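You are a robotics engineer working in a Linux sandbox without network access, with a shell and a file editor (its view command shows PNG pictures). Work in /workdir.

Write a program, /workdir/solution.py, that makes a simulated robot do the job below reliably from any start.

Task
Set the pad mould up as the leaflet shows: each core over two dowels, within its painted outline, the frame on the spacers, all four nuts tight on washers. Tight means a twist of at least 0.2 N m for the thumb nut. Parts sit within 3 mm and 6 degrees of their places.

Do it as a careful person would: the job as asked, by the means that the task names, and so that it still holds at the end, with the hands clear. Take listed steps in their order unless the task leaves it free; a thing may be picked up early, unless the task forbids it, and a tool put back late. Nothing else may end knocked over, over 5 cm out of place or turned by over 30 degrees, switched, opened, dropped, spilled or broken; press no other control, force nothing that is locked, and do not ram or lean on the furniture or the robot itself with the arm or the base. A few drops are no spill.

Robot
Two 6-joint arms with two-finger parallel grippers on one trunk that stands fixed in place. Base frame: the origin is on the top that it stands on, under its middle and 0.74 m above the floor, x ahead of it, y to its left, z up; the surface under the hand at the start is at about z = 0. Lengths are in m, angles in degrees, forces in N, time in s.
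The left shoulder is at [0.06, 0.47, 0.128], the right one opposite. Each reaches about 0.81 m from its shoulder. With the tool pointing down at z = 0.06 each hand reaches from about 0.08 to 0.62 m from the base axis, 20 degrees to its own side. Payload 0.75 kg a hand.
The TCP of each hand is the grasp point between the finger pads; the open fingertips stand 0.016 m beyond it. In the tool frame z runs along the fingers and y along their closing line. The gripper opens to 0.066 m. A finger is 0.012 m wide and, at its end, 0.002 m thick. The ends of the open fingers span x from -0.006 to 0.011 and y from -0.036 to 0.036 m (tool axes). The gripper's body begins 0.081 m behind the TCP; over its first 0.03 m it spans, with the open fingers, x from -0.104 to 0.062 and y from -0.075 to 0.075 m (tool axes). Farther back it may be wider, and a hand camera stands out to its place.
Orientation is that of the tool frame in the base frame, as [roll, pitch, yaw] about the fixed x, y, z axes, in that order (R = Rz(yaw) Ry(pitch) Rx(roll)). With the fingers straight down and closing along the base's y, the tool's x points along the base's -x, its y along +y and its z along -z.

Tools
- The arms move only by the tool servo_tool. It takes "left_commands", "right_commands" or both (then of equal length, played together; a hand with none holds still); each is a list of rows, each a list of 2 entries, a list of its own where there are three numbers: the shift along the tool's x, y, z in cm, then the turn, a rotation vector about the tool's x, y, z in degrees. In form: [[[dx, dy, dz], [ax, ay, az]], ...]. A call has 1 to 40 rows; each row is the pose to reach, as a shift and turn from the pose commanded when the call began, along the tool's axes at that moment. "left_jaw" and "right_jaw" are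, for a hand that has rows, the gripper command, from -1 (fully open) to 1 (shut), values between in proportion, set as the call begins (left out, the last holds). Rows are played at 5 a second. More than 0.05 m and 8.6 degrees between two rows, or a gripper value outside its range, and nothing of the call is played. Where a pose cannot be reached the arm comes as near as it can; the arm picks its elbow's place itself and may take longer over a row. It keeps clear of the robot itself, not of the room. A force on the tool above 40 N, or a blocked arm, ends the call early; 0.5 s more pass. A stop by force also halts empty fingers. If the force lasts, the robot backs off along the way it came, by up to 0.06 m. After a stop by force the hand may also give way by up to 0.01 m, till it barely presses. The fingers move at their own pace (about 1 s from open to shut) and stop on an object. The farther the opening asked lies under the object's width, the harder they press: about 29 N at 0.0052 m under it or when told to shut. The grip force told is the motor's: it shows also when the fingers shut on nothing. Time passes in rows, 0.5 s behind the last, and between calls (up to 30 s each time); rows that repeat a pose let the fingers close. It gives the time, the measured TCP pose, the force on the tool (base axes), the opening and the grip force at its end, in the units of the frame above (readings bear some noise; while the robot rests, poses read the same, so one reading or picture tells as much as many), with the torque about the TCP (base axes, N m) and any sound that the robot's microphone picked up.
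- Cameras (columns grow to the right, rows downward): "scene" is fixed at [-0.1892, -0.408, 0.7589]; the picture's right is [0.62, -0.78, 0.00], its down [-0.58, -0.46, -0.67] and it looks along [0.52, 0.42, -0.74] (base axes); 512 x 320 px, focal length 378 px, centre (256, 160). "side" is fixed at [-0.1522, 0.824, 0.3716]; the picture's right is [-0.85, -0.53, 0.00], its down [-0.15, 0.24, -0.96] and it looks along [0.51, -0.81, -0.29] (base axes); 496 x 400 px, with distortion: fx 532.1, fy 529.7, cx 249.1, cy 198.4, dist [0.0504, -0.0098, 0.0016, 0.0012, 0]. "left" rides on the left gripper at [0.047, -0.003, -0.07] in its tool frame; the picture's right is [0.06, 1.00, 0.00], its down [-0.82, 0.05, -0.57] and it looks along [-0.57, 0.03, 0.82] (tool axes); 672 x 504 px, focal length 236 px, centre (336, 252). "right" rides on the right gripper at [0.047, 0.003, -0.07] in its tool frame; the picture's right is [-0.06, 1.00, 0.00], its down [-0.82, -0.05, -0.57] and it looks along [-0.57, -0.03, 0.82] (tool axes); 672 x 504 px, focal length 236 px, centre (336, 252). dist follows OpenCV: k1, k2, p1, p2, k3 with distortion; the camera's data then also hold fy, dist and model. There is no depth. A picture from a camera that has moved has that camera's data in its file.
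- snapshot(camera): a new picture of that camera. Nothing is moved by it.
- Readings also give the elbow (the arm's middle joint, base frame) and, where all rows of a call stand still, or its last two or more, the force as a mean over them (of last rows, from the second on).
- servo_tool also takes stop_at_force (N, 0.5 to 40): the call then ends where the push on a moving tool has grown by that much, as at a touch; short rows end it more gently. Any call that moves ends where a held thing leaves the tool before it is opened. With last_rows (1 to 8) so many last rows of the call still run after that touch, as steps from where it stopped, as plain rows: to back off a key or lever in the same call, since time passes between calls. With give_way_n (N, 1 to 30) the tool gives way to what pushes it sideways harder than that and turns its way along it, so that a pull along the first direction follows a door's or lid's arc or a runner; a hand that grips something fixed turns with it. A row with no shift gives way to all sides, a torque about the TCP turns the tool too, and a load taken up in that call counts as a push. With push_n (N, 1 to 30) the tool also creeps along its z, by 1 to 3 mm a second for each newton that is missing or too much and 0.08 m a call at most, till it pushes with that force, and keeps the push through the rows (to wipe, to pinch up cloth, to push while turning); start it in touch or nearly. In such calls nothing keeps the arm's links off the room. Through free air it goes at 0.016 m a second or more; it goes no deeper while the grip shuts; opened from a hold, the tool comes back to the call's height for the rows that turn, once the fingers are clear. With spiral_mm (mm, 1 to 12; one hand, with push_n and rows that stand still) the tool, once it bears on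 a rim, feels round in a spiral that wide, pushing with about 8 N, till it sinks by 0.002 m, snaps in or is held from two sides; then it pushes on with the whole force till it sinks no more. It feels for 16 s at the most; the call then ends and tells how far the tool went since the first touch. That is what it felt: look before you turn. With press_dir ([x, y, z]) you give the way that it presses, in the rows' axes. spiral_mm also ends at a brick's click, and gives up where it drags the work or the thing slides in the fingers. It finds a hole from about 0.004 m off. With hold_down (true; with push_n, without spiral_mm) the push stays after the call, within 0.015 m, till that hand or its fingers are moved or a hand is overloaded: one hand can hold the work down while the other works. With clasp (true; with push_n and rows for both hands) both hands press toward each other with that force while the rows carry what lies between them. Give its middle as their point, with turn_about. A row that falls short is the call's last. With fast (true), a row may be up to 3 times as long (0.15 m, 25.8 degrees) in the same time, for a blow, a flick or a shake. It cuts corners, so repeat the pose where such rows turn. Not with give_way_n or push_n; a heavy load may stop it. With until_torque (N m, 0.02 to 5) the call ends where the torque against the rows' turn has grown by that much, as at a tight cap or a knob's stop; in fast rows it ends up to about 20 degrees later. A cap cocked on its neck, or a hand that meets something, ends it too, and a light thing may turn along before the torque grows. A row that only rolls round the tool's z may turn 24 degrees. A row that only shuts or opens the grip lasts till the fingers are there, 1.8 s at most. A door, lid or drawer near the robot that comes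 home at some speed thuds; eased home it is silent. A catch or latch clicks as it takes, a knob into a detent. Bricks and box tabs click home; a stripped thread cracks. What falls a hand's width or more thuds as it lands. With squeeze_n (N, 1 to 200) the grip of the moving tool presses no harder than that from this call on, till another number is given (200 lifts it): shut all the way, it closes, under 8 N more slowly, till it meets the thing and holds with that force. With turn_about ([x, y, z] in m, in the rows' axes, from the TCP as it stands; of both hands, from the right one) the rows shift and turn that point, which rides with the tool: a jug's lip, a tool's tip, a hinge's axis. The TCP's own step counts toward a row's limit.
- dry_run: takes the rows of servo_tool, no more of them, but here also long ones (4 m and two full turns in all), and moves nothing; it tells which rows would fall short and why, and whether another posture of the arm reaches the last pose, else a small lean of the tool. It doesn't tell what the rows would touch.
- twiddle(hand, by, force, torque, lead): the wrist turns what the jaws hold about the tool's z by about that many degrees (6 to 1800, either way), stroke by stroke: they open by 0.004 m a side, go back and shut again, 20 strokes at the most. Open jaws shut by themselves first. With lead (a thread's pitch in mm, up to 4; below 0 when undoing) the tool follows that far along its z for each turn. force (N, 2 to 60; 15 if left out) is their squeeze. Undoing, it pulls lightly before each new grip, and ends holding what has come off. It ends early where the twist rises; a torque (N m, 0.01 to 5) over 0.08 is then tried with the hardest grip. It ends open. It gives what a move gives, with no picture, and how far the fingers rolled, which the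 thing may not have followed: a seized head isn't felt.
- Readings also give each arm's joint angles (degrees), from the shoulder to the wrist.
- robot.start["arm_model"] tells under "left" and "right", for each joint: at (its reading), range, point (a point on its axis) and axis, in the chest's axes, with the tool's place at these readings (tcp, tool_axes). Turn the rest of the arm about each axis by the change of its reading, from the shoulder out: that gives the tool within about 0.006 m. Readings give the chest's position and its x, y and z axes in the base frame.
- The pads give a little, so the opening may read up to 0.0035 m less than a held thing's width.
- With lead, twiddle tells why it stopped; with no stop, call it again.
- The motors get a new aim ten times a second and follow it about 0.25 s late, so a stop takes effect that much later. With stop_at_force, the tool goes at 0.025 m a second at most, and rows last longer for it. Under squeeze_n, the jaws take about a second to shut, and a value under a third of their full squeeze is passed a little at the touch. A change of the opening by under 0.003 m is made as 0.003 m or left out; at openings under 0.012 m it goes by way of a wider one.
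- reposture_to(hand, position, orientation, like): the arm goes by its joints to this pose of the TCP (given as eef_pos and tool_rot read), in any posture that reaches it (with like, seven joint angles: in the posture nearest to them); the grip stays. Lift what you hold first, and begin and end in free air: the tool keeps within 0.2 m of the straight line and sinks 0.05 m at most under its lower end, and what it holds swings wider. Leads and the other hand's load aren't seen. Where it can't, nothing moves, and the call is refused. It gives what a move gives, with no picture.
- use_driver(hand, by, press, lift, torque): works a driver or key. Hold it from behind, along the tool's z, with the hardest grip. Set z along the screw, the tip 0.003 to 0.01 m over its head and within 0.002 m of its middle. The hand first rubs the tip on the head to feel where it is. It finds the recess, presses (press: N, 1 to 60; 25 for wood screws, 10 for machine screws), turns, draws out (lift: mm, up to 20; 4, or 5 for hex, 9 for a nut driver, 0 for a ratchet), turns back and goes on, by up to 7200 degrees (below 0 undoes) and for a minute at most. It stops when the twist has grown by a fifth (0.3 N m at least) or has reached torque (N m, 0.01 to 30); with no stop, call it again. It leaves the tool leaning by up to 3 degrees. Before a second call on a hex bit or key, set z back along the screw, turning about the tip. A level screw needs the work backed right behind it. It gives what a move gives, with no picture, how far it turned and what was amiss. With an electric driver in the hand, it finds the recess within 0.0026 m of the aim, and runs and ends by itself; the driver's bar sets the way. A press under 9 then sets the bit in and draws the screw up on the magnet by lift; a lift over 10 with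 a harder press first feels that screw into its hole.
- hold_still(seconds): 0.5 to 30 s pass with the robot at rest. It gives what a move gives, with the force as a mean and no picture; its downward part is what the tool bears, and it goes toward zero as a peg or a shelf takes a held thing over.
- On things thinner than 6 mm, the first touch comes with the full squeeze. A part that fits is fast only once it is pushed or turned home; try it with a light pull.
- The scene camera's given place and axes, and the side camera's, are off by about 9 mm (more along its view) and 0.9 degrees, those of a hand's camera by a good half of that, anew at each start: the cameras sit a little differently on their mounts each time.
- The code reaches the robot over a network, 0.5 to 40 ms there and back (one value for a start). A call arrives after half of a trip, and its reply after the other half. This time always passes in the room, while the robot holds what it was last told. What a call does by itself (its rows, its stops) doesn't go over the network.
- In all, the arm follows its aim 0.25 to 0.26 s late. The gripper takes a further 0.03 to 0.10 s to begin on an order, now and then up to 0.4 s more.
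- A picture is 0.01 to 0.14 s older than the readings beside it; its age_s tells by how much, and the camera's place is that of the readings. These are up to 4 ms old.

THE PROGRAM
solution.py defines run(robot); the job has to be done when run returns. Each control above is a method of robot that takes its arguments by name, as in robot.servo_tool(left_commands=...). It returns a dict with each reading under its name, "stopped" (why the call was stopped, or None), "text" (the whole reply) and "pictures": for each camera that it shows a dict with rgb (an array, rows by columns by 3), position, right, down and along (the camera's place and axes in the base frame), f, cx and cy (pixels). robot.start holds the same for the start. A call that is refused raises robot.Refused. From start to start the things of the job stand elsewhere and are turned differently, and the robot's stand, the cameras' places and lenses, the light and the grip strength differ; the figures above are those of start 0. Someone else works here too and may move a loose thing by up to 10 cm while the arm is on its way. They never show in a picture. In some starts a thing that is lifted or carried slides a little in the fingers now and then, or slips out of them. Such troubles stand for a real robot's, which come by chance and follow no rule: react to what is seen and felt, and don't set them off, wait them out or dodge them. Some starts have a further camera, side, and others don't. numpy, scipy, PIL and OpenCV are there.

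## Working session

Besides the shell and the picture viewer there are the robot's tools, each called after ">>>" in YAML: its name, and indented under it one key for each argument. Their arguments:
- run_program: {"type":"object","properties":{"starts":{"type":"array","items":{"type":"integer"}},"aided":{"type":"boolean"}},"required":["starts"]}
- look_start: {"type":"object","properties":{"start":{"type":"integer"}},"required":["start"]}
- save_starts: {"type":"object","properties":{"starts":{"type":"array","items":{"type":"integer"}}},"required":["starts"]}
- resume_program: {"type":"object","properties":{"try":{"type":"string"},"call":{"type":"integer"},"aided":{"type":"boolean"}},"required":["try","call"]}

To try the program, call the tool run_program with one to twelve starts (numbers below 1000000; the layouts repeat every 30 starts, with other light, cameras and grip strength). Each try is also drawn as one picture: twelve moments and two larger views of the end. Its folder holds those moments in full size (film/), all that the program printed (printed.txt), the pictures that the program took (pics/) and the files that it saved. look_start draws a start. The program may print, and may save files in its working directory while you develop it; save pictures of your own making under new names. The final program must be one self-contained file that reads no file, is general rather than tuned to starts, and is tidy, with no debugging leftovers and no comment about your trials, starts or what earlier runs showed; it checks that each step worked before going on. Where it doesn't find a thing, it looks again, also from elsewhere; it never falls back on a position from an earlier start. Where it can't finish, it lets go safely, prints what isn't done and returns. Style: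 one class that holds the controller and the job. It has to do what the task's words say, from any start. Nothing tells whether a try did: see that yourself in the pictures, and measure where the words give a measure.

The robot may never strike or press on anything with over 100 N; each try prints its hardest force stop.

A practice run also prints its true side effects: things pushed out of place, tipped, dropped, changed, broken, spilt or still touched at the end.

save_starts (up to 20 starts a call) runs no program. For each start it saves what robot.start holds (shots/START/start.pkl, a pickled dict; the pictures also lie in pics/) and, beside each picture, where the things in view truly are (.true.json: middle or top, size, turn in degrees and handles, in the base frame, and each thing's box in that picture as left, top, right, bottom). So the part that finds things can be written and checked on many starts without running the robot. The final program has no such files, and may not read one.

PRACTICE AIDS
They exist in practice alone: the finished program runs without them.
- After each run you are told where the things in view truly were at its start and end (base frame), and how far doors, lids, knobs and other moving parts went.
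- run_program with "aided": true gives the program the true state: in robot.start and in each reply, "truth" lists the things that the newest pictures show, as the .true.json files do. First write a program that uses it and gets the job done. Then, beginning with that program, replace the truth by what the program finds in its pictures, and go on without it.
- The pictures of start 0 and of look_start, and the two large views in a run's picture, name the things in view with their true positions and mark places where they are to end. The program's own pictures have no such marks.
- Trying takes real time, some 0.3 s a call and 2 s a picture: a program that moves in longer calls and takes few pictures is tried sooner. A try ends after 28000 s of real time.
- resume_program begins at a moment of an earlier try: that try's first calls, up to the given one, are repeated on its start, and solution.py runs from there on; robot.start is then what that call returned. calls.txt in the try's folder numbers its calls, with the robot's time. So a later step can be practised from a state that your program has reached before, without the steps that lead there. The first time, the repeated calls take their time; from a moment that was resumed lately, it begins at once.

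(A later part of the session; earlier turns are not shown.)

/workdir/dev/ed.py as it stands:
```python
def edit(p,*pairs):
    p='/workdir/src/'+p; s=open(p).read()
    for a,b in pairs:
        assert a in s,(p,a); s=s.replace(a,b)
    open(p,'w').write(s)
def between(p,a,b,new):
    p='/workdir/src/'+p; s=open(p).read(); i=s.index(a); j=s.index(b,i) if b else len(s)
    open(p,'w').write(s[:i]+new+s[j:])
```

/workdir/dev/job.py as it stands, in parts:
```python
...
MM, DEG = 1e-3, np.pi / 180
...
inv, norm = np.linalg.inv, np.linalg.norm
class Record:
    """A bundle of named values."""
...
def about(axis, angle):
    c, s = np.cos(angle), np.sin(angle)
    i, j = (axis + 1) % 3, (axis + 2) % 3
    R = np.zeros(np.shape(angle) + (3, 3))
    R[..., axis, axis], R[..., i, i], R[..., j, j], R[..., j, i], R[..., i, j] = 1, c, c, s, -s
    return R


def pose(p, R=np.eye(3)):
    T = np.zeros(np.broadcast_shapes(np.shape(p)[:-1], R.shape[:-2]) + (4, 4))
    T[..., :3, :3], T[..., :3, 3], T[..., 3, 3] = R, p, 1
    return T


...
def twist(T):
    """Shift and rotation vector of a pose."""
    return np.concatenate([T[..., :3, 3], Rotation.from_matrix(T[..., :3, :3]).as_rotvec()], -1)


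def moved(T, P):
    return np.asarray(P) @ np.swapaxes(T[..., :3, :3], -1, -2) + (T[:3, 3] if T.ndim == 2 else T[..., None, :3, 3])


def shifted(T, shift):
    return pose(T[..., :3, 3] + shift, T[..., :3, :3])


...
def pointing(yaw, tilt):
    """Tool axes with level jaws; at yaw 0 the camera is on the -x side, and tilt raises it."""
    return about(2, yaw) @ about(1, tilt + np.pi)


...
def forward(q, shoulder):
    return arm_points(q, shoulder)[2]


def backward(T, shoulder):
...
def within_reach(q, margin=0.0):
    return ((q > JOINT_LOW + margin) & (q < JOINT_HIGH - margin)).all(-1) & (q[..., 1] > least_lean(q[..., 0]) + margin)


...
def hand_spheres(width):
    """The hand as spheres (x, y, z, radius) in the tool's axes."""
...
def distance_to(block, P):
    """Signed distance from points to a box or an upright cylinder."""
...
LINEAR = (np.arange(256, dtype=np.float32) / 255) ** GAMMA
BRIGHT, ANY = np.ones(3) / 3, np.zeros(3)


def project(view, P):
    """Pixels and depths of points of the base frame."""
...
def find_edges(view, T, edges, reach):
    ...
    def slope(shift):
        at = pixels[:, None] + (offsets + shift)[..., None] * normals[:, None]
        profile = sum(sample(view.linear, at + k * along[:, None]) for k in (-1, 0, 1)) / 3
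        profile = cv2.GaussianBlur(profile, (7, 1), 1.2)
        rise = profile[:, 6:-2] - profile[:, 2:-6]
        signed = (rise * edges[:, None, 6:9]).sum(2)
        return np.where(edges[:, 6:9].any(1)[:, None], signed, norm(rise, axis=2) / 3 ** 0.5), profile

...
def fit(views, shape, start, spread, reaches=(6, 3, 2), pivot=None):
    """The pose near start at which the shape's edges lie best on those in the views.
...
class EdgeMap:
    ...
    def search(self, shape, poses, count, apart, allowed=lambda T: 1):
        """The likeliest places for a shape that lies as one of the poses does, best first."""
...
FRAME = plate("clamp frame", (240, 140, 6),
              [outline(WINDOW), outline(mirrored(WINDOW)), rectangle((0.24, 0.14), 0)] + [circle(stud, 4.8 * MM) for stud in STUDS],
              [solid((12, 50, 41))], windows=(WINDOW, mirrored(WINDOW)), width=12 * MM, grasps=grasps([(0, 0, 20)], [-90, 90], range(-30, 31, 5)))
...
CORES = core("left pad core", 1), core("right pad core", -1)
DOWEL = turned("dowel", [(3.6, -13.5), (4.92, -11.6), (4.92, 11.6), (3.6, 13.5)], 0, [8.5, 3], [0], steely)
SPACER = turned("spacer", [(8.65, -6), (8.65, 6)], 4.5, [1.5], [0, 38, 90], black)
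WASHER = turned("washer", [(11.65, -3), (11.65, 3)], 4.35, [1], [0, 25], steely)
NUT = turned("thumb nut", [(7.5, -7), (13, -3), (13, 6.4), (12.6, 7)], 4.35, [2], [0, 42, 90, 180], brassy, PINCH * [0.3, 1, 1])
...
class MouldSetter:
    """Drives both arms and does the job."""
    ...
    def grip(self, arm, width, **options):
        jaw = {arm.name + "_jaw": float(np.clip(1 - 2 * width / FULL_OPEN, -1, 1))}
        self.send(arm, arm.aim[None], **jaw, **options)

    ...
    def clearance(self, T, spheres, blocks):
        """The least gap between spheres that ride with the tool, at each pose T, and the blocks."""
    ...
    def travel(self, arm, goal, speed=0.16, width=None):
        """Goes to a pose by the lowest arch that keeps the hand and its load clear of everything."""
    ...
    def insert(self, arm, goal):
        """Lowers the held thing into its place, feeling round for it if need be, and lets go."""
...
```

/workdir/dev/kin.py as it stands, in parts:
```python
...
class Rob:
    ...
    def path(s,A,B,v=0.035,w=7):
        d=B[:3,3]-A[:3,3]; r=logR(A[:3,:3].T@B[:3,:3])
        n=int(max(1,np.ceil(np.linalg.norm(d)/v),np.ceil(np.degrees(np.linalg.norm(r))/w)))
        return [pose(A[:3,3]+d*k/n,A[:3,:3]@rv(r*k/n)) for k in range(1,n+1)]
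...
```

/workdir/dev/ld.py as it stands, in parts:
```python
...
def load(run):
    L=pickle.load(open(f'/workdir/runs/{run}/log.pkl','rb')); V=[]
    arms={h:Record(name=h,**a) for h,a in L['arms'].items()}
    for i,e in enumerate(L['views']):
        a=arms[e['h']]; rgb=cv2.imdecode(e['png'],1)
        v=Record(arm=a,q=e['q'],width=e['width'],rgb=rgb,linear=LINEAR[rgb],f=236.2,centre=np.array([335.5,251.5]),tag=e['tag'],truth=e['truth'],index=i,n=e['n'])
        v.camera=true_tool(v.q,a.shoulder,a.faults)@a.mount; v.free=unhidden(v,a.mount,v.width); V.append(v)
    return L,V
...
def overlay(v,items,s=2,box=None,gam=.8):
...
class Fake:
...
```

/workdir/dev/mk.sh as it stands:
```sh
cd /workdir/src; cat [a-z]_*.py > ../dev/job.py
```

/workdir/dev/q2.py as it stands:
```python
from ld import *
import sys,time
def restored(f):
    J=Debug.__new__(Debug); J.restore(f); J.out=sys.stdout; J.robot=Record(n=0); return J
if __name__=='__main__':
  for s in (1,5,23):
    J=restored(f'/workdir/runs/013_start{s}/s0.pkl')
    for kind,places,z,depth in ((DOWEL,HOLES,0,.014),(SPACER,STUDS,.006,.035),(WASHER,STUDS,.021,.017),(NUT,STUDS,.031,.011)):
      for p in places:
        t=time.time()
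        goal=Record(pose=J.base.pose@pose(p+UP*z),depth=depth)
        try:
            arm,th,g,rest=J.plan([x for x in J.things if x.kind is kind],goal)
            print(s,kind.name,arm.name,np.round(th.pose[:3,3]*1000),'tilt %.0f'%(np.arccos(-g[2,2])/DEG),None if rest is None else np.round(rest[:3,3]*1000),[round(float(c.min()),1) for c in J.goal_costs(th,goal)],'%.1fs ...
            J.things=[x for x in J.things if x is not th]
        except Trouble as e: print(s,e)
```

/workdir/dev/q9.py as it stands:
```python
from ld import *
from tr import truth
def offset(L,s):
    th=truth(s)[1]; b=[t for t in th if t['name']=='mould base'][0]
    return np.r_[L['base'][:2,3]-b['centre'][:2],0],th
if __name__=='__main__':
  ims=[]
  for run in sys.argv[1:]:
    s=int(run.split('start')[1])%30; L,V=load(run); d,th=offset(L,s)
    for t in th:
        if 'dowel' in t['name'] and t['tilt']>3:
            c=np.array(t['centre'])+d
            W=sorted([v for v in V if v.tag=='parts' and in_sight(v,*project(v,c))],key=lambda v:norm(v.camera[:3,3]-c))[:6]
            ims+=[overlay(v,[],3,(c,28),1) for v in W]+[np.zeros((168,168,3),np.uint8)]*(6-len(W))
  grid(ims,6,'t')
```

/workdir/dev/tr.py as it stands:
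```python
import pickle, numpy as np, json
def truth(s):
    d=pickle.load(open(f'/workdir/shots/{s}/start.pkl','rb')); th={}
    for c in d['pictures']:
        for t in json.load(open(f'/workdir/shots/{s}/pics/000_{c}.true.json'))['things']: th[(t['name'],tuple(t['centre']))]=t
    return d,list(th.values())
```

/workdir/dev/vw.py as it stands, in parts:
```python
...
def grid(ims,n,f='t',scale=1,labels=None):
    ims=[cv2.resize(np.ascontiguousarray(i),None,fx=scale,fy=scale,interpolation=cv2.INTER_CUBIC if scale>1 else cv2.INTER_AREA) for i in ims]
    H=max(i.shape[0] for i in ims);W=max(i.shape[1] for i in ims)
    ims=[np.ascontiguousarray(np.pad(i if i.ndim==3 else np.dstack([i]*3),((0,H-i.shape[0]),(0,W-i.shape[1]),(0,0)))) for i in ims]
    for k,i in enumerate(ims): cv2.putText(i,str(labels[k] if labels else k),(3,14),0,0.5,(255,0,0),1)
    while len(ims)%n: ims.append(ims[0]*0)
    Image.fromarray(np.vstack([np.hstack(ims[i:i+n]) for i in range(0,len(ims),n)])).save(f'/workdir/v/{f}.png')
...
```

View /workdir/v/t.png

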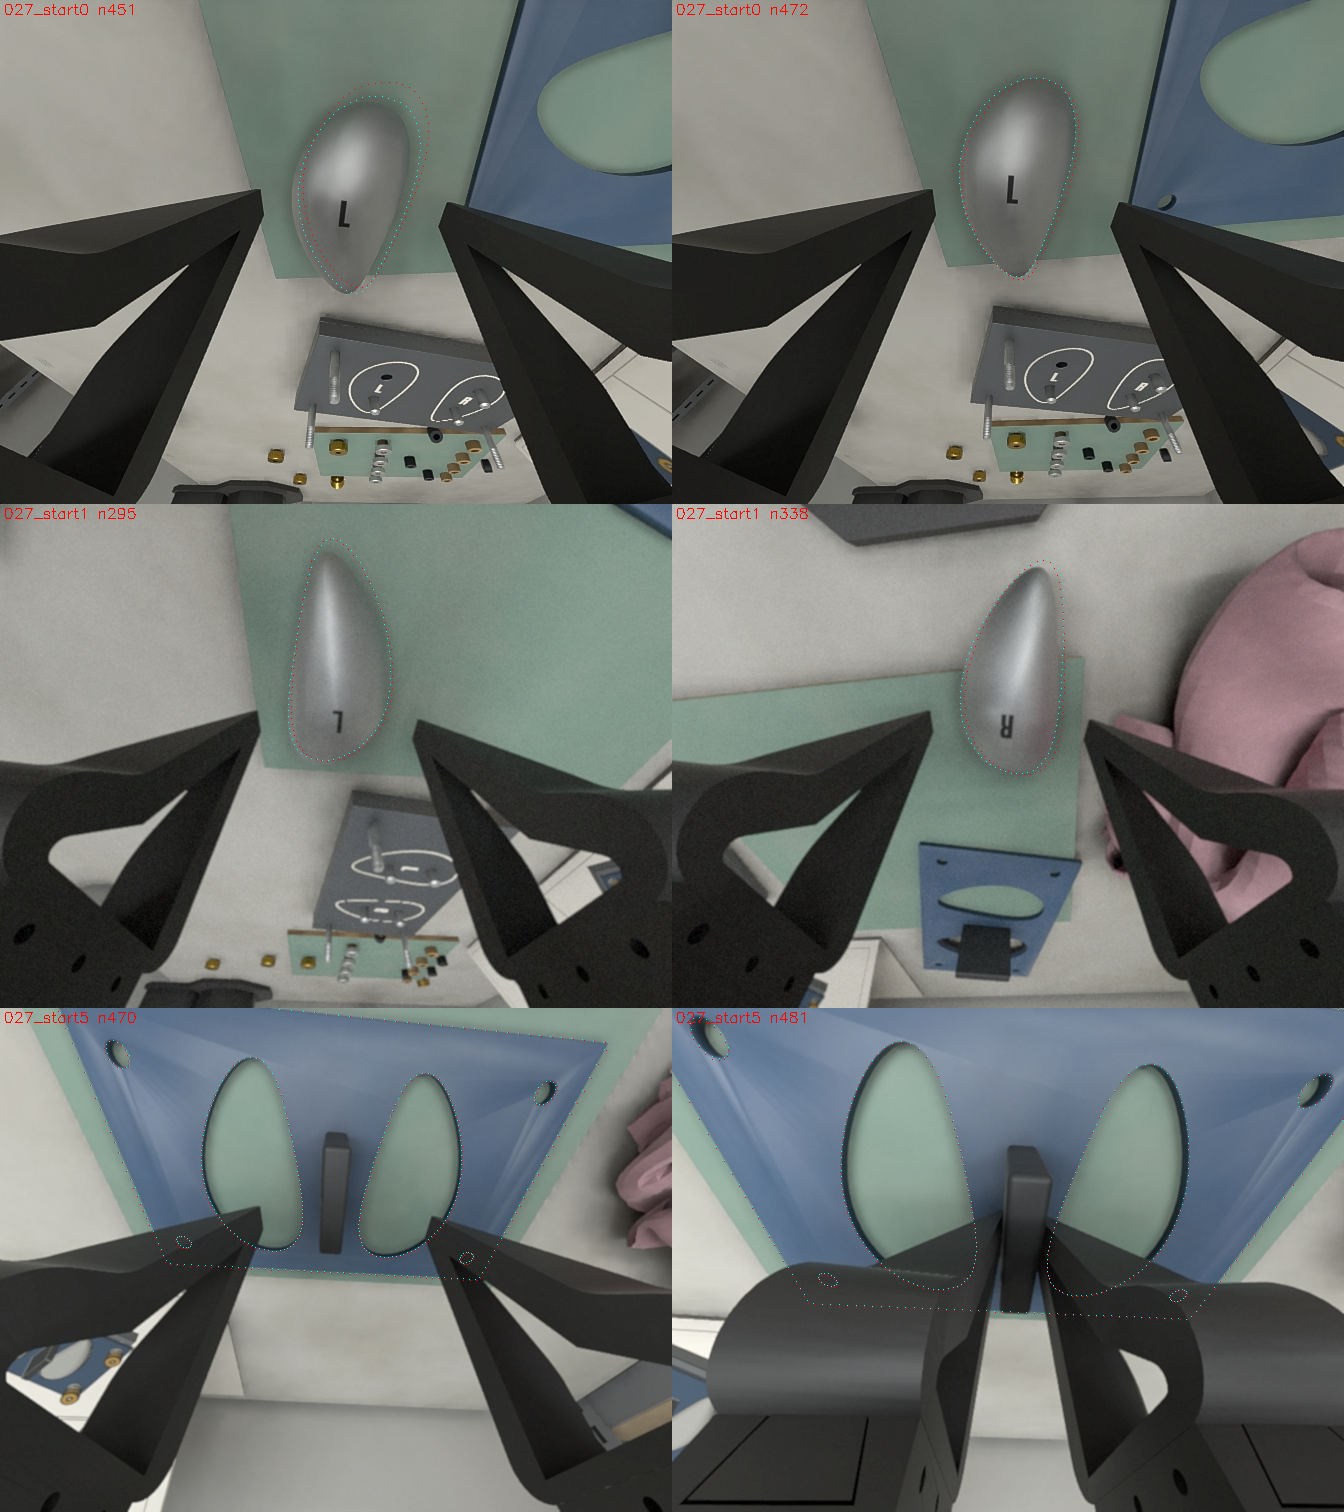

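```bash
cd /workdir/dev && cat > q14.py <<'E'
from ld import *
ims=[];lab=[]
for run in ('027_start1','027_start4','027_start6','027_start3'):
    L,V=load(run); c=0
    ns=[int(l.split()[0]) for l in open(f'../runs/{run}/notes.txt') if 'relocate' in l and 'core' in l][:2]
    for v,e in zip(V,L['views']):
        if v.n in ns:
            T,P=e['items'][-1]
            ims.append(overlay(v,e['items'][-1:],2,(moved(T,[0,0,.015]),125))[:,90:-90]); lab.append('%s n%d'%(run[4:],v.n)); c+=1
grid(ims,4,'t',labels=lab)
E
python q14.py; grep -h -E "relocate.*core|seated.*core" ../runs/027_start[14567]/notes.txt | cut -c1-90
```

```text
295   relocate left pad core 0.19 0.42 [-0.9 0.1 -0.2]
316   relocate left pad core 0.25 0.50 [ 0.4 -0.5 -0.8]
336   seated left pad core 0.59 [-0.3 -0.6 -2.  0. -0.1 -0.2]
338   relocate right pad core 0.27 0.45 [-1.1 -1.5 0.1]
359   seated right pad core 0.65 [ 0.3 0.1 -2.1 -0.  0.  0.7]
227   relocate left pad core 0.27 0.41 [-1.2 0.3 -0.1]
254   seated left pad core 0.66 [-1.1 -0.6 -1.6 -0. -0.1 -0. ]
256   relocate right pad core 0.40 0.69 [-0.4 -1.9 -0.8]
287   seated right pad core 0.68 [-0.9 0.2 -1.7 -0.1 -0. -0.5]
224   relocate left pad core 0.47 0.78 [-0.4 1.3 -1. ]
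247   seated left pad core 0.63 [ 0.2 -0.1 -0.6 0. -0. -0.5]
249   relocate right pad core 0.54 0.79 [-0.7 1.1 -1.1]
281   seated right pad core 0.76 [ 0.4 -0.8 -0.9 -0.  0.1 -1.4]
268   relocate left pad core 0.27 0.47 [-1.8 -1.  0.9]
296   seated left pad core 0.67 [-0.6 -0. -0.6 -0. -0.  0.7]
298   relocate right pad core 0.34 0.47 [-0.8 -1.8 0.6]
325   seated right pad core 0.77 [ 0.7 0.2 -1.8 0.1 0. -0.8]
232   relocate left pad core 0.67 0.88 [-0.4 -0.5 -1. ]
256   seated left pad core 0.51 [-0.5 0.5 -0.3 0. -0. -0.2]
276   relocate right pad core 0.78 0.91 [-0.6 -0.7 -0.9]
281   relocate right pad core 0.80 0.89 [-0. -0.2 0. ]
286   relocate right pad core 0.65 0.79 [-0.3 0.5 -0.2]
293   relocate right pad core 0.55 0.79 [ 0.8 -1.4 -0.2]
297   relocate right pad core 0.81 0.93 [-0.3 1.2 0.5]
```

View /workdir/v/t.png

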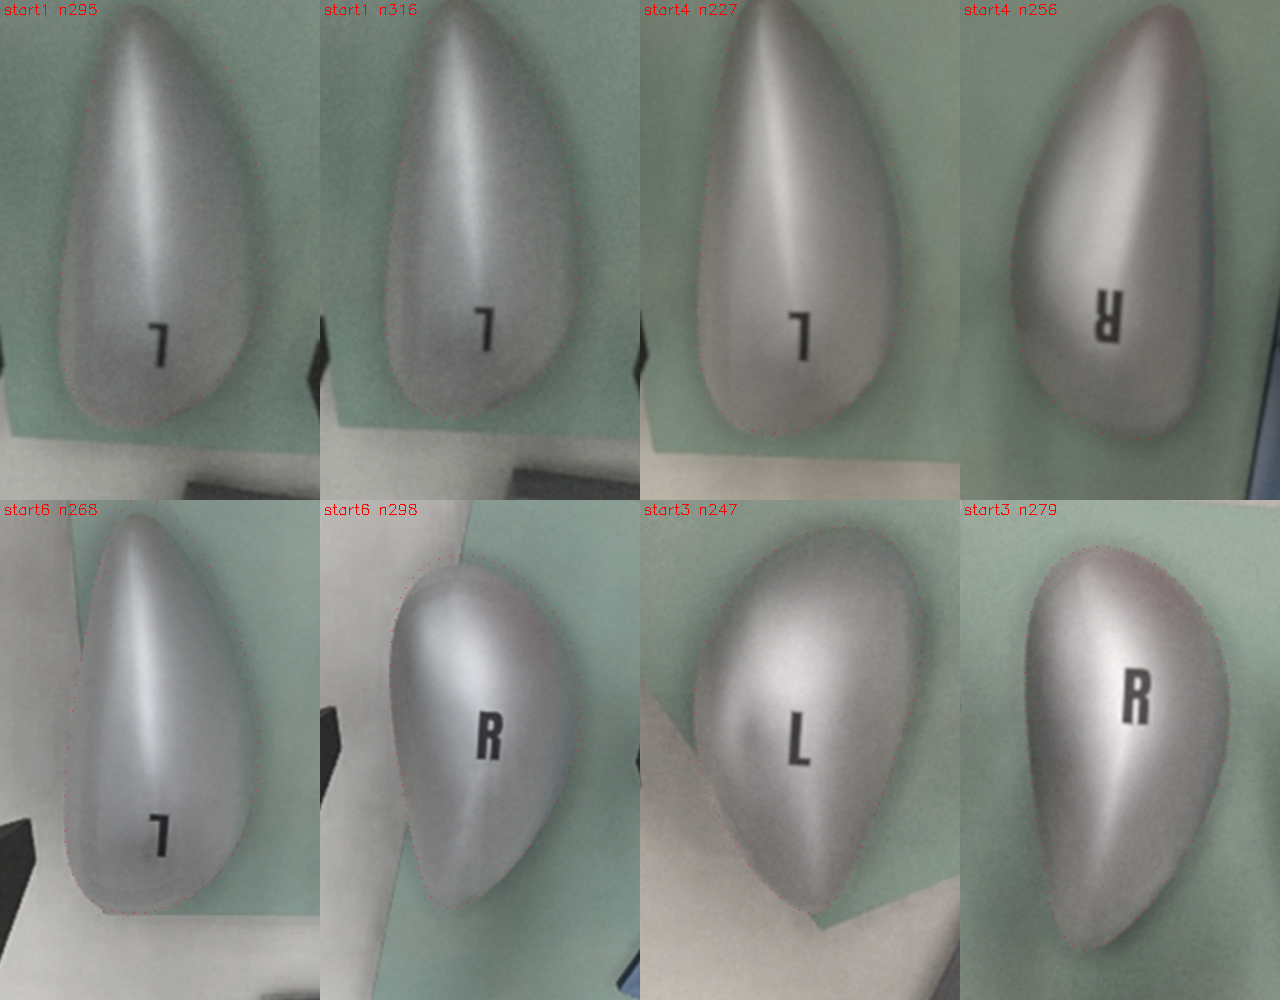

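```bash
cd /workdir && python - <<'E'
import pickle
s=pickle.load(open('shots/0/start.pkl','rb')); print(s['arm_model']['left']['range'])
E
cat > solution.py <<'E'
import sys; sys.path.insert(0,'/workdir/dev')
from dbg import *
import re
def run(robot):
    J=MouldSetter(robot); rng=np.random.default_rng(0); out=[]
    arm=J.left
    J.travel(arm,pose([0.37,0.41,0.16],pointing(0,0)))
    for width in (0.066,0.02):
      J.grip(arm,width); n=0
      while n<110:
        az=rng.uniform(-70,25)*DEG; R=pointing(rng.uniform(0,360)*DEG,rng.uniform(-50,50)*DEG); z=rng.uniform(.01,.12)
        r=np.linspace(.26,.10,33); P=arm.shoulder*[1,1,0]+np.c_[r*np.cos(az),r*np.sin(az),z+0*r]
        T=pose(P,R); q=backward(T,arm.shoulder); ok=np.cumprod(within_reach(q-[0,0,6*DEG,0,0,0]))>0
        if ok.sum()<12: continue
        gap=J.clearance(T[ok],hand_spheres(width),J.fixtures[2:])
        if gap.min()>0.03 or gap[0]<0.03: continue
        q0=backward(arm.aim,arm.shoulder); lead=forward(q0+np.linspace(0,1,8)[1:-1,None]*(q[0]-q0),arm.shoulder)
        rows=(twist(inv(arm.aim)@np.vstack([lead,T[ok]])).reshape(-1,2,3)*[[100],[1/DEG]]).tolist()
        try: t=robot.dry_run(left_commands=rows)['text']
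        except robot.Refused as e: t='refused '+str(e)
        out.append(dict(T=T[ok],q=q[ok],width=width,text=t)); n+=1
    pickle.dump(out,open('self.pkl','wb')); print(out[0]['text'][:400]); print(out[1]['text'][:400])
E
```

```text
[[-175.0, 175.0], [-104.0, 70.0], [0.0, 0.0], [2.0, 178.0], [-175.0, 175.0], [-105.0, 126.0], [-175.0, 175.0]]
```

>>> run_program:
  starts: [3]
  aided: true

```text
start 3: the program ran to its end; ended at 9 s after 223 calls; force stops 0; side effects: none; picture: runs/028_start3/film.png
truly, at the start (base frame, m): mould base middle [0.277, 0.097, 0.029], turned -40.0 degrees; left pad core middle [0.202, 0.317, 0.026], turned -32.0 degrees; right pad core middle [0.221, 0.454, 0.026], turned 0.0 degrees; clamp frame middle [0.359, 0.386, 0.032], turned -90.0 degrees; dowel pin middle [0.191, -0.056, 0.005], turned 178.0 degrees; spacer sleeve middle [0.33, -0.083, 0.014], turned 80.0 degrees; thick washer middle [0.273, -0.099, 0.018], turned 90.0 degrees; dowel pin middle [0.376, -0.23, 0.022], turned 168.0 degrees; spacer sleeve middle [0.366, -0.299, 0.006], turned -69.0 degrees; thick washer middle [0.273, -0.153, 0.018], turned 90.0 degrees; dowel pin middle [0.32, -0.194, 0.022], turned 104.0 degrees; spacer sleeve middle [0.318, -0.156, 0.014], turned 54.0 degrees; thick washer middle [0.273, -0.207, 0.018], turned 90.0 degrees; dowel pin middle [0.436, -0.18, 0.022], turned -87.0 degrees; spacer sleeve middle [0.427, -0.262, 0.014], turned 7.0 degrees; thick washer middle [0.273, -0.261, 0.018], turned 90.0 degrees
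truly, at the end (base frame, m): mould base middle [0.277, 0.097, 0.029], turned -40.0 degrees; left pad core middle [0.202, 0.317, 0.026], turned -32.0 degrees; right pad core middle [0.221, 0.454, 0.026], turned 0.0 degrees; clamp frame middle [0.359, 0.386, 0.032], turned -90.0 degrees; dowel pin middle [0.191, -0.056, 0.005], turned 178.0 degrees; spacer sleeve middle [0.33, -0.083, 0.014], turned 80.0 degrees; thick washer middle [0.273, -0.099, 0.018], turned 90.0 degrees; dowel pin middle [0.376, -0.23, 0.022], turned 168.0 degrees; spacer sleeve middle [0.366, -0.299, 0.006], turned -69.0 degrees; thick washer middle [0.273, -0.153, 0.018], turned 90.0 degrees; dowel pin middle [0.32, -0.194, 0.022], turned 104.0 degrees; spacer sleeve middle [0.318, -0.156, 0.014], turned 54.0 degrees; thick washer middle [0.273, -0.207, 0.018], turned 90.0 degrees; dowel pin middle [0.436, -0.18, 0.022], turned -87.0 degrees; spacer sleeve middle [0.427, -0.262, 0.014], turned 7.0 degrees; thick washer middle [0.273, -0.261, 0.018], turned 90.0 degrees
left hand would fall short: row 28, 29, 30, 31, 32, 33, 34, 35, 36, 37, 38, 39 (row 28: the arm would meet the robot's body; short by 0.007 m and 0.0 degrees; no clear posture reaches the last pose from here)
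every row is in reach
```

```bash
cd /workdir/dev && cat > q15.py <<'E'
from ld import *; import re
O=pickle.load(open('../runs/028_start3/self.pkl','rb')); sh=np.array([.06,.47,.128]); J=MouldSetter(Fake()); sh=J.left.shoulder
rows=[];okr=[]
for o in O:
    m=re.search(r'\(row (\d+): ([^;]*);',o['text']); S=hand_spheres(o['width'])
    k=int(m[1])-7 if m else len(o['T'])
    if k<=0: continue
    def g(i):
        C=moved(o['T'][i],S[:,:3]); r=np.hypot(*(C-sh).T[:2])-S[:,3]; j=np.argmin(r+ 1*(C[:,2]-S[:,3]>.19)); 
        f=[(distance_to(b,C)-S[:,3]).min() for b in J.fixtures[2:4]]
        return [*np.array(f)*1e3,r[j]*1e3,C[j,2]*1e3,*S[j,[0,2]]*1e3,np.arctan2(*(C[j]-sh)[1::-1])/DEG,*o['q'][i][[0,1,2,4]]/DEG,o['width']*1e3]
    if m: rows.append(g(k)); assert 'body' in m[2],m[2]
    else: okr.append(g(k-1))
rows=np.array(rows); okr=np.array(okr); print(len(rows),len(okr))
print('gap_low gap_col r z sx sz az q0 q1 q2 q4 w')
np.set_printoptions(precision=0)
print(rows[np.argsort(-np.minimum(rows[:,0],rows[:,1]))][:26]); print(np.percentile(np.minimum(rows[:,0],rows[:,1]),[0,10,25,50,75,90]),np.percentile(np.minimum(okr[:,0],okr[:,1]),[0,10,25,50,75,90]))
E
python q15.py
```

```text
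143 71
gap_low gap_col r z sx sz az q0 q1 q2 q4 w
[[ 53.  46. 111.  83.  -0.  15. -16. -15. -16. 139.  86.  66.]
 [ 44.  52. 117.  73.  -0.  15.  24.  25. -13. 139.  83.  66.]
 [ 55.  43. 108.  86.   7.  15. -23. -11.  -6. 136.  92.  66.]
 [ 54.  43. 108. 132. -10. -36.   6.   1. -16. 140.  84.  66.]
 [ 41.  43. 108.  72.  -0.  15.   7.  12.  -8. 138.  87.  66.]
 [ 59.  41. 106.  89.   7.  15.  10.  19. -12. 138.  90.  20.]
 [ 42.  41. 106.  91. -17. -92. -21. -15. -11. 153.  44.  20.]
 [ 39.  40. 105.  97.  18. -92. -21. -22. -13. 153.  43.  20.]
 [ 58.  38. 101. 185.  51. -75.  10.  20. -22. 141.  82.  66.]
 [ 55.  38. 103. 145.  23. -46. -39. -48. -17. 141.  86.  20.]
 [ 57.  37. 102.  88.   7.  15. -48. -47.  -9. 137.  91.  20.]
 [ 37.  42. 107.  68.   7.  15. -16.   6.   0. 137.  88.  66.]
 [ 42.  36. 101. 120. -10. -36. -22. -29. -16. 142.  82.  66.]
 [ 36.  36. 101. 106. -17. -92.   8.  -0. -11. 151.  50.  20.]
 [ 35.  45. 110. 108. -17. -92.  33.  39.  -4. 147.  60.  20.]
 [ 35.  39. 104. 101. -17. -92.  12.  34.  -1. 151.  61.  20.]
 [ 55.  33.  98.  86.   7.  15. -85. -67. -10. 139.  92.  66.]
 [ 35.  32.  97. 100. -17. -92.  16.  36. -12. 155.  57.  66.]
 [ 32.  35. 100. 108. -10. -36.  12.  24.  -8. 143.  83.  66.]
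 [ 32.  35. 100. 117. -13. -46. -48. -67. -10. 144.  80.  66.]
 [ 53.  32.  97. 163.  18. -92.  26.  25.  -8. 144.  89.  20.]
 [ 32.  32.  97. 106. -17. -92. -37. -48. -10. 152.  53.  20.]
 [ 47.  32.  97. 132.  23. -46.  13.  33.  -7. 143.  86.  66.]
 [ 31.  45. 110.  62.   7.  15. -37.  -8.  -2. 141.  86.  20.]
 [ 64.  31.  96. 142. -10. -36.   0.  -7. -19. 141.  87.  66.]
 [ 52.  30.  92. 187. -17. -92.  35.  31. -25. 144.  77.  66.]]
[-19.  -1.   5.  15.  25.  35.] [-13.   4.  13.  17.  23.  26.]
```

```bash
cd /workdir/dev && cat > q15.py <<'E'
from ld import *; import re
from scipy.optimize import differential_evolution
O=pickle.load(open('../runs/028_start3/self.pkl','rb')); J=MouldSetter(Fake()); sh=J.left.shoulder
bad=[];good=[]
for o in O:
    m=re.search(r'\(row (\d+): ([^;]*);',o['text']); k=int(m[1])-7 if m else len(o['T'])
    if k<=0: continue
    good.append(o['T'][k-1])
    if m: bad.append(o['T'][k])
bad=np.array(bad); good=np.array(good)
def gap(T,x):
    x=x*1e-3
    P=np.array([[x[0],0,x[1]],[x[3],0,x[4]],[x[6],0,x[7]],[x[9],x[10],x[11]],[x[9],-x[10],x[11]]]); r=np.array([x[2],x[5],x[8],x[12],x[12]])
    C=moved(T,P)-sh*[1,1,0]; d=np.hypot(np.hypot(C[...,0]-x[15],C[...,1]),C[...,2]-np.clip(C[...,2],x[13],x[14]))
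    return (d-r).min(1)*1e3
def f(x): return np.sqrt(np.maximum(gap(bad,x),0)**2+1).sum()+np.sqrt(np.maximum(-gap(good,x),0)**2+1).sum()-len(bad)-len(good)
B=[(-20,20),(-60,30),(70,160),(-40,40),(-130,-50),(70,170),(-110,-40),(-150,-80),(60,150),(-30,30),(0,80),(-130,-40),(60,150),(0,120),(60,260),(-20,20)]
r=differential_evolution(f,B,seed=1,maxiter=400,popsize=12,tol=1e-3); np.set_printoptions(precision=0)
print(r.fun,r.x); print(np.percentile(gap(bad,r.x),[0,10,50,90,97,100]),np.percentile(gap(good,r.x),[0,3,10,50,90]))
E
time python q15.py
```

```text
757.6347303340503 [  -7.  -16.  134.   19.  -85.  106. -110. -150.  124.   -5.   29.  -97.  149.   98.   60.   10.]
[-22. -11.  -1.  12.  17.  18.] [-21. -14.  -8.   5.  20.]
real	0m8.090s
user	0m8.336s
sys	0m0.040s
```

```bash
cd /workdir/dev && cat > st.py <<'E'
import sys,re,glob,collections,numpy as np
D=collections.defaultdict(list)
for f in sorted(glob.glob(f'/workdir/runs/{sys.argv[1]}*/notes.txt')):
    kind=None; first=False; n=0
    for l in open(f):
        w=l.split()
        if w[1]=='PICK': kind=w[2] if w[2] not in('left','right') else 'core'; first=True
        if w[1]=='relocate': D[kind,'reloc'].append(float(re.search(r'\d\.\d\d',l)[0]))
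        if w[1]=='in': D[kind,'hand0' if first else 'hand1'].append(float(w[3])); first=False
        if w[1]=='over': n+=1
        if w[1]=='seated':
            D[kind,'seated'].append(float(re.search(r'\d\.\d\d',l)[0]))
            if n: D[kind,'tries'].append(n)
            n=0
for k in sorted(D): print(k,len(D[k]),np.sort(D[k])[::-1][:8] if k[1]=='tries' else (np.sort(D[k])[:5],np.median(D[k])))
E
python st.py 027; cd ../runs; for s in 0 1 4 6; do awk '/TIGHTEN/{printf "\n%s %s %s %s %s: ",$1,$3,$5,$7,""} /stroke/{match($0,/turned [-0-9]+/); t=substr($0,RSTART+7,RLENGTH-7); printf "%s%s ", t, ($(NF-1)=="True"?"*" $NF:"")} /TROUBLE the nut/{printf "TROUBLE"}' 027_start$s/notes.txt; done; cat ../dev/q11.py
```

```text
('clamp', 'hand0') 5 (array([0.72, 0.74, 0.74, 0.78, 0.78]), np.float64(0.74))
('clamp', 'hand1') 6 (array([0.7 , 0.71, 0.73, 0.75, 0.77]), np.float64(0.74))
('clamp', 'reloc') 5 (array([0.75, 0.76, 0.77, 0.78, 0.81]), np.float64(0.77))
('clamp', 'seated') 4 (array([0.73, 0.75, 0.75, 0.79]), np.float64(0.75))
('clamp', 'tries') 4 [1 1 1 1]
('core', 'hand0') 12 (array([0.31, 0.33, 0.39, 0.47, 0.56]), np.float64(0.58))
('core', 'hand1') 12 (array([0.52, 0.53, 0.6 , 0.6 , 0.61]), np.float64(0.6950000000000001))
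('core', 'reloc') 30 (array([0.03, 0.06, 0.19, 0.25, 0.27]), np.float64(0.5800000000000001))
('core', 'seated') 12 (array([0.51, 0.55, 0.56, 0.59, 0.63]), np.float64(0.655))
('core', 'tries') 12 [1 1 1 1 1 1 1 1]
('dowel', 'hand0') 37 (array([0.11, 0.28, 0.28, 0.3 , 0.33]), np.float64(0.56))
('dowel', 'hand1') 37 (array([0.1 , 0.42, 0.45, 0.46, 0.46]), np.float64(0.65))
('dowel', 'reloc') 59 (array([0.04, 0.06, 0.14, 0.16, 0.19]), np.float64(0.47))
('dowel', 'seated') 33 (array([0.15, 0.23, 0.24, 0.49, 0.49]), np.float64(0.56))
('dowel', 'tries') 31 [2 2 2 2 1 1 1 1]
('spacer', 'hand0') 26 (array([0.27, 0.33, 0.38, 0.4 , 0.42]), np.float64(0.5))
('spacer', 'hand1') 26 (array([0.38, 0.44, 0.46, 0.51, 0.53]), np.float64(0.665))
('spacer', 'reloc') 26 (array([0.43, 0.47, 0.47, 0.48, 0.51]), np.float64(0.575))
('spacer', 'seated') 20 (array([0.44, 0.48, 0.58, 0.59, 0.63]), np.float64(0.675))
('spacer', 'tries') 20 [4 2 1 1 1 1 1 1]
('thumb', 'hand0') 21 (array([0.39, 0.4 , 0.44, 0.45, 0.5 ]), np.float64(0.67))
('thumb', 'hand1') 21 (array([0.36, 0.49, 0.5 , 0.53, 0.56]), np.float64(0.73))
('thumb', 'reloc') 21 (array([0.45, 0.51, 0.52, 0.52, 0.52]), np.float64(0.59))
('thumb', 'seated') 32 (array([0.48, 0.5 , 0.5 , 0.52, 0.52]), np.float64(0.62))
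('thumb', 'tries') 16 [4 4 2 1 1 1 1 1]
('washer', 'hand0') 23 (array([0.44, 0.45, 0.51, 0.53, 0.53]), np.float64(0.76))
('washer', 'hand1') 24 (array([0.42, 0.44, 0.51, 0.56, 0.57]), np.float64(0.695))
('washer', 'reloc') 23 (array([0.54, 0.6 , 0.61, 0.65, 0.65]), np.float64(0.73))
('washer', 'seated') 16 (array([0.39, 0.41, 0.44, 0.46, 0.52]), np.float64(0.58))
('washer', 'tries') 16 [6 1 1 1 1 1 1 1]

868 left 0 270 : 269 269 269 269 269 269 269 269 26*0 59*1 58*2 59*3 58*4 59*5 
1042 left 0 270 : 269 270 269 269 269 270 270 269 13*0 59*1 59*2 58*3 58*4 60*5 
1174 right 20 135 : 135 134 134 134 135 134 135 134 134 134 134 134 134 134 134 134 14*0 59*1 60*2 59*3 59*4 59*5 
1340 left 0 270 : 270 270 270 270 270 270 269 270 18*0 59*1 4*3 59*4 59*5 
741 left 0 270 : 270 269 270 269 269 269 269 269 20*0 59*1 59*2 59*3 59*4 59*5 
865 right 0 270 : 270 269 270 270 269 269 270 270 6*0 60*1 58*2 61*3 59*4 59*5 
1023 right 0 270 : 269 269 270 270 269 269 269 269 22*0 59 3*0 60*1 59*2 59*3 59*4 59*5 
1204 left 0 270 : 270 270 269 269 269 269 269 269 22*0 59*1 60*2 59*3 59*4 59*5 
779 left 0 270 : 269 270 269 269 269 269 270 269 40*0 59*1 59*2 59*3 2*5 
924 left 0 270 : 269 270 269 269 270 270 270 269 15*0 59*1 60 3*0 58*1 59*2 59*3 59*4 61*5 
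1097 right 0 270 : 270 269 269 269 269 270 269 269 14*0 59*1 10*3 7*5 
1227 left 0 270 : 270 269 270 269 269 269 269 269 26*0 10*2 60*3 59*4 59*5 
690 right 10 120 : 120 120 120 120 119 120 119 119 119 119 120 119 120 120 120 120 120 120 26*0 60*1 60*2 59*3 60*4 60*5 
898 left 0 270 : 269 270 270 269 269 270 269 269 4*0 59*1 59*2 59*3 59*4 58*5 
1052 left 0 270 : 270 269 269 269 269 269 270 269 19*0 59*1 59*2 59*3 58*4 59*5 
1194 right 0 270 : 270 269 270 269 269 269 269 269 22*0 59*1 59*2 59*3 59*4 59*5 from q2 import *
from q9 import offset
def redo(run):
    L,V=load(run); J=restored(f'/workdir/runs/{run}/s0.pkl'); s=int(run.split('start')[1])%30; d,th=offset(L,s)
    W=[v for v in V if v.tag=='parts'][4:]
    J.things=[t for t in J.things if not t.kind.round]; x,y=J.known(RACK)[0].pose[:2,3]; J.missed=[]
    t0=time.time()
    for kind in NUT,WASHER,SPACER,DOWEL: J.search_parts(W,(0.02,x+.2,y-.26,y+.24),kind)
    out=[]
    for t in J.things:
        if t.kind.round:
            c=[(norm(t.pose[:3,3]-d-u['centre']),u) for u in th if t.kind.name in u['name']]; e,u=min(c,key=lambda c:c[0]) if c else (9,None)
            out.append('%s%.2f%s%s'%(t.kind.name[0],t.score,'/%d'%(np.arccos(t.pose[2,2])/DEG) if t.pose[2,2]<.99 else '','' if e<.006 else '?%d'%(e*1e3) if e<.03 else '(%d,%d)'%tuple(t.pose[:2,3]*1e3) if t.kind is not NUT else ''))
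    print(run,'%.0fs'%(time.time()-t0),' '.join(out))
if __name__=='__main__':
  for run in sys.argv[1:]: redo(run)
```

```bash
cd /workdir/dev && cat q2.py | head -20; grep -n "def offset" -A8 q9.py; cat q12.py; time python q11.py 027_start{0,1,3,4,5,6,7,8}
```

```text
from ld import *
import sys,time
def restored(f):
    J=Debug.__new__(Debug); J.restore(f); J.out=sys.stdout; J.robot=Record(n=0); return J
if __name__=='__main__':
  for s in (1,5,23):
    J=restored(f'/workdir/runs/013_start{s}/s0.pkl')
    for kind,places,z,depth in ((DOWEL,HOLES,0,.014),(SPACER,STUDS,.006,.035),(WASHER,STUDS,.021,.017),(NUT,STUDS,.031,.011)):
      for p in places:
        t=time.time()
        goal=Record(pose=J.base.pose@pose(p+UP*z),depth=depth)
        try:
            arm,th,g,rest=J.plan([x for x in J.things if x.kind is kind],goal)
            print(s,kind.name,arm.name,np.round(th.pose[:3,3]*1000),'tilt %.0f'%(np.arccos(-g[2,2])/DEG),None if rest is None else np.round(rest[:3,3]*1000),[round(float(c.min()),1) for c in J.goal_costs(th,goal)],'%.1fs'%(time.time()-t))
            J.things=[x for x in J.things if x is not th]
        except Trouble as e: print(s,e)
3:def offset(L,s):
4-    th=truth(s)[1]; b=[t for t in th if t['name']=='mould base'][0]
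5-    return np.r_[L['base'][:2,3]-b['centre'][:2],0],th
6-if __name__=='__main__':
7-  ims=[]
8-  for run in sys.argv[1:]:
9-    s=int(run.split('start')[1])%30; L,V=load(run); d,th=offset(L,s)
10-    for t in th:
11-        if 'dowel' in t['name'] and t['tilt']>3:
from q2 import *
K={k.name:k for k in (FRAME,*CORES,DOWEL,SPACER,WASHER,NUT)}
for run in sys.argv[1:]:
    L,V=load(run); J=restored(f'/workdir/runs/022_start2/s0.pkl'); J.shown=lambda *a:0
    for l in open(f'/workdir/runs/{run}/notes.txt'):
        if ' relocate ' not in l: continue
        n=int(l.split()[0]); kind=[k for nm,k in K.items() if 'relocate '+nm in l][0]
        v,e=[(v,e) for v,e in zip(V,L['views']) if v.n==n][0]; out=[]
        J.note=lambda *a: out.append(a[2]+(' %s'%a[3][:2].round(1) if not out else ''))
        for d in ((0,0,0),(.022,0,0),(0,-.022,0)):
            try: J.relocate(v,Record(kind=kind,pose=shifted(e['items'][0][0],d)))
            except Trouble: pass
        print(run[:3],n,kind.name[-6:],'%d'%(np.arccos(min(1,e['items'][0][0][2,2]))/DEG),' | '.join(out))
027_start0 39s t0.61 t0.57 t0.55 t0.53/45 w0.72 w0.69 w0.69 w0.67 s0.78/89 s0.64 s0.62 s0.56/33 d0.46/90(391,56) d0.46 d0.44 d0.42
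027_start1 39s t0.61 t0.55 t0.52/17 t0.48 w0.73 w0.70 w0.68 w0.66 s0.72/90 s0.67 s0.64 s0.58 d0.64/90 d0.43 d0.42 d0.40/90(388,54)
027_start3 35s t0.64 t0.62 t0.59 t0.58 w0.74 w0.73 w0.70 w0.69 s0.69 s0.67 s0.57 s0.51 d0.51/90 d0.46 d0.40 d0.35
027_start4 37s t0.67 t0.66 t0.64 t0.52/15 w0.77 w0.75 w0.69 w0.69 s0.69 s0.68/90 s0.68 s0.58 d0.46 d0.43 d0.41 d0.40
027_start5 42s t0.59 t0.58/52 t0.55 t0.49 w0.75 w0.70 w0.70 w0.68 s0.67 s0.63 s0.62 s0.60 d0.53 d0.51 d0.46 d0.39
027_start6 45s t0.64 t0.63 t0.60 t0.55 w0.75 w0.73 w0.69 w0.68 s0.67 s0.67 s0.66 s0.63 d0.52/90 d0.43 d0.41 d0.39/90(370,34)
027_start7 41s t0.62 t0.52/36 t0.51/15 t0.51 w0.73 w0.71 w0.68 w0.68 s0.69 s0.67 s0.65 s0.57/33 d0.41 d0.40 d0.39 d0.33/90(242,34)
027_start8 45s t0.65 t0.63 t0.60 t0.40/18 w0.77 w0.74 w0.71 w0.70 s0.73/89 s0.72/90 s0.67 s0.62 d0.43 d0.43 d0.39 d0.38
real	5m35.464s
user	5m40.330s
sys	0m8.200s
```

```bash
cd /workdir/dev && cat > e1.py <<'E'
from ed import *
edit('b_vis.py',
("BRIGHT, ANY = np.ones(3) / 3, np.zeros(3)\n","BRIGHT, ANY = np.ones(3) / 3, np.zeros(3)\n# A change of hue counts for more than one of brightness, which shadows also cause.\nCONTRAST = (2.5 * np.eye(3) - 1.5 / 3) / 3 ** 0.5\n"),
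("norm(rise, axis=2) / 3 ** 0.5)","norm(rise @ CONTRAST, axis=2))"))
E
python e1.py; sh mk.sh; cat > q16.py <<'E'
from q2 import *
import job,collections
K={k.name:k for k in (FRAME,*CORES,DOWEL,SPACER,WASHER,NUT)}
C=[]
for s in (0,1,3,4,5,6,7,8):
    run='027_start%d'%s; L,V=load(run); lines=open(f'/workdir/runs/{run}/notes.txt').readlines(); cnt=collections.Counter()
    for i,l in enumerate(lines):
        if ' relocate ' not in l: continue
        n=int(l.split()[0]); kind=[k for nm,k in K.items() if 'relocate '+nm in l][0]
        real=('in hand' in lines[i+2] and (s,n)!=(0,374)) or kind in CORES or (s,n) in ((8,190),(1,227))
        cnt[kind]+=1
        if not real or cnt[kind]>(2 if kind is not DOWEL else 5): continue
        v,e=[(v,e) for v,e in zip(V,L['views']) if v.n==n][0]; v.camera=e['camera']; C.append((s,n,kind,v,e['items'][0][0]))
    del L,V
pickle.dump([(s,n,k.name,dict(vars(v),arm=None,linear=None,truth=None),T) for s,n,k,v,T in C],open('/tmp/reloc.pkl','wb'))
E
python q16.py; cat > q17.py <<'E'
from q2 import *
import job,collections
K={k.name:k for k in (FRAME,*CORES,DOWEL,SPACER,WASHER,NUT)}
C=[(s,n,K[k],Record(**dict(v,linear=LINEAR[v['rgb']])),T) for s,n,k,v,T in pickle.load(open('/tmp/reloc.pkl','rb'))]
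def best(v,kind,T):
    if kind.round:
        lean = np.arccos(min(abs(T[2, 2]), 1)); spread = [2 * MM, 2 * MM, 0.3 * MM, 0, 0.1 * (3 * DEG < lean < 87 * DEG), 0.1 * (lean > 3 * DEG)]; reaches=(5,3,2)
    else: spread=[5 * MM, 5 * MM, 1 * MM, 0.003, 0.003, 0.05]; reaches=(8,5,3,2)
    axes = about(2, np.arctan2(T[1, 2], T[0, 2])); d=3 if kind.round else 6
    starts = [shifted(T, axes @ [x * MM, y * MM, 0]) for x, y in ((0, 0), (d, 0), (-d, 0), (0, d), (0, -d))]
    return max(fit([v], kind.close_edges, start, spread, reaches, pose(start[:3, 3], axes)).score for start in starts)
if __name__=='__main__':
  for l,c in ((1,1),(1,2.5),(.7,3.5)):
    job.CONTRAST=(c*np.eye(3)+(l-c)/3)/3**.5; D=collections.defaultdict(list); F=collections.defaultdict(list)
    for s,n,kind,v,T in C:
        nm=kind.name[-5:]; D[nm].append(best(v,kind,T)); d=.028 if kind.round else .03
        if kind is not FRAME: F[nm].append(best(v,kind,shifted(T,about(2,n)@[d,0,0])))
    print(l,c)
    for k in D: print('  ',k,np.sort(D[k])[:5],'med %.2f'%np.median(D[k]),'false',np.sort(F[k])[::-1][:4],'%.2f'%np.median(F[k] or [0]))
E
time python q17.py
```

```text
1 1
   dowel [0.32 0.38 0.4  0.45 0.45] med 0.55 false [0.24 0.23 0.19 0.19] 0.05
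    core [0.12 0.19 0.25 0.27 0.27] med 0.46 false [0.26 0.22 0.15 0.15] 0.11
   pacer [0.48 0.51 0.55 0.57 0.57] med 0.58 false [0.11 0.09 0.08 0.08] 0.07
   frame [0.75 0.76 0.77 0.78 0.81] med 0.77 false [] 0.00
   asher [0.6  0.65 0.65 0.67 0.71] med 0.69 false [0.09 0.07 0.06 0.05] 0.05
   b nut [0.52 0.52 0.58 0.58 0.59] med 0.58 false [0.11 0.08 0.08 0.08] 0.07
1 2.5
   dowel [0.33 0.38 0.43 0.45 0.46] med 0.56 false [0.24 0.24 0.23 0.2 ] 0.06
    core [0.32 0.36 0.37 0.37 0.39] med 0.59 false [0.24 0.23 0.16 0.15] 0.12
   pacer [0.49 0.52 0.55 0.57 0.58] med 0.58 false [0.12 0.09 0.09 0.09] 0.08
   frame [0.8  0.8  0.8  0.82 0.85] med 0.80 false [] 0.00
   asher [0.6  0.65 0.66 0.67 0.72] med 0.69 false [0.1  0.08 0.06 0.06] 0.05
   b nut [0.57 0.6  0.6  0.67 0.67] med 0.67 false [0.14 0.09 0.09 0.09] 0.08
0.7 3.5
   dowel [0.31 0.34 0.42 0.42 0.44] med 0.52 false [0.24 0.23 0.21 0.21] 0.07
    core [0.38 0.41 0.45 0.45 0.55] med 0.63 false [0.24 0.22 0.16 0.14] 0.10
   pacer [0.47 0.49 0.51 0.52 0.56] med 0.56 false [0.08 0.08 0.08 0.08] 0.07
   frame [0.79 0.8  0.81 0.83 0.84] med 0.81 false [] 0.00
   asher [0.6  0.64 0.66 0.67 0.7 ] med 0.69 false [0.11 0.06 0.06 0.05] 0.05
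   b nut [0.59 0.59 0.6  0.64 0.66] med 0.65 false [0.12 0.09 0.09 0.08] 0.08
real	0m14.604s
user	0m14.582s
sys	0m0.200s
```

```bash
cd /workdir/dev && cat > q14.py <<'E'
from ld import *
ims=[];lab=[]
for run in ('027_start5','027_start4'):
    L,V=load(run); lines=open(f'../runs/{run}/notes.txt').readlines(); i=[k for k,l in enumerate(lines) if 'PICK clamp' in l][0]
    l=[l for l in lines[i:] if ' mould ' in l][0]; n=int(l.split()[0]); print(l)
    for v,e in zip(V,L['views']):
        if v.n==n: ims.append(overlay(v,e['items'][-1:],1)); lab.append('%s n%d'%(run[4:],v.n))
grid(ims,2,'t',labels=lab)
E
python q14.py
```

```text
484   mould 24 1.00 [-0.7 0.2 1. ]

475   mould 36 0.88 [ 0.2 0.6 -0.3]
```

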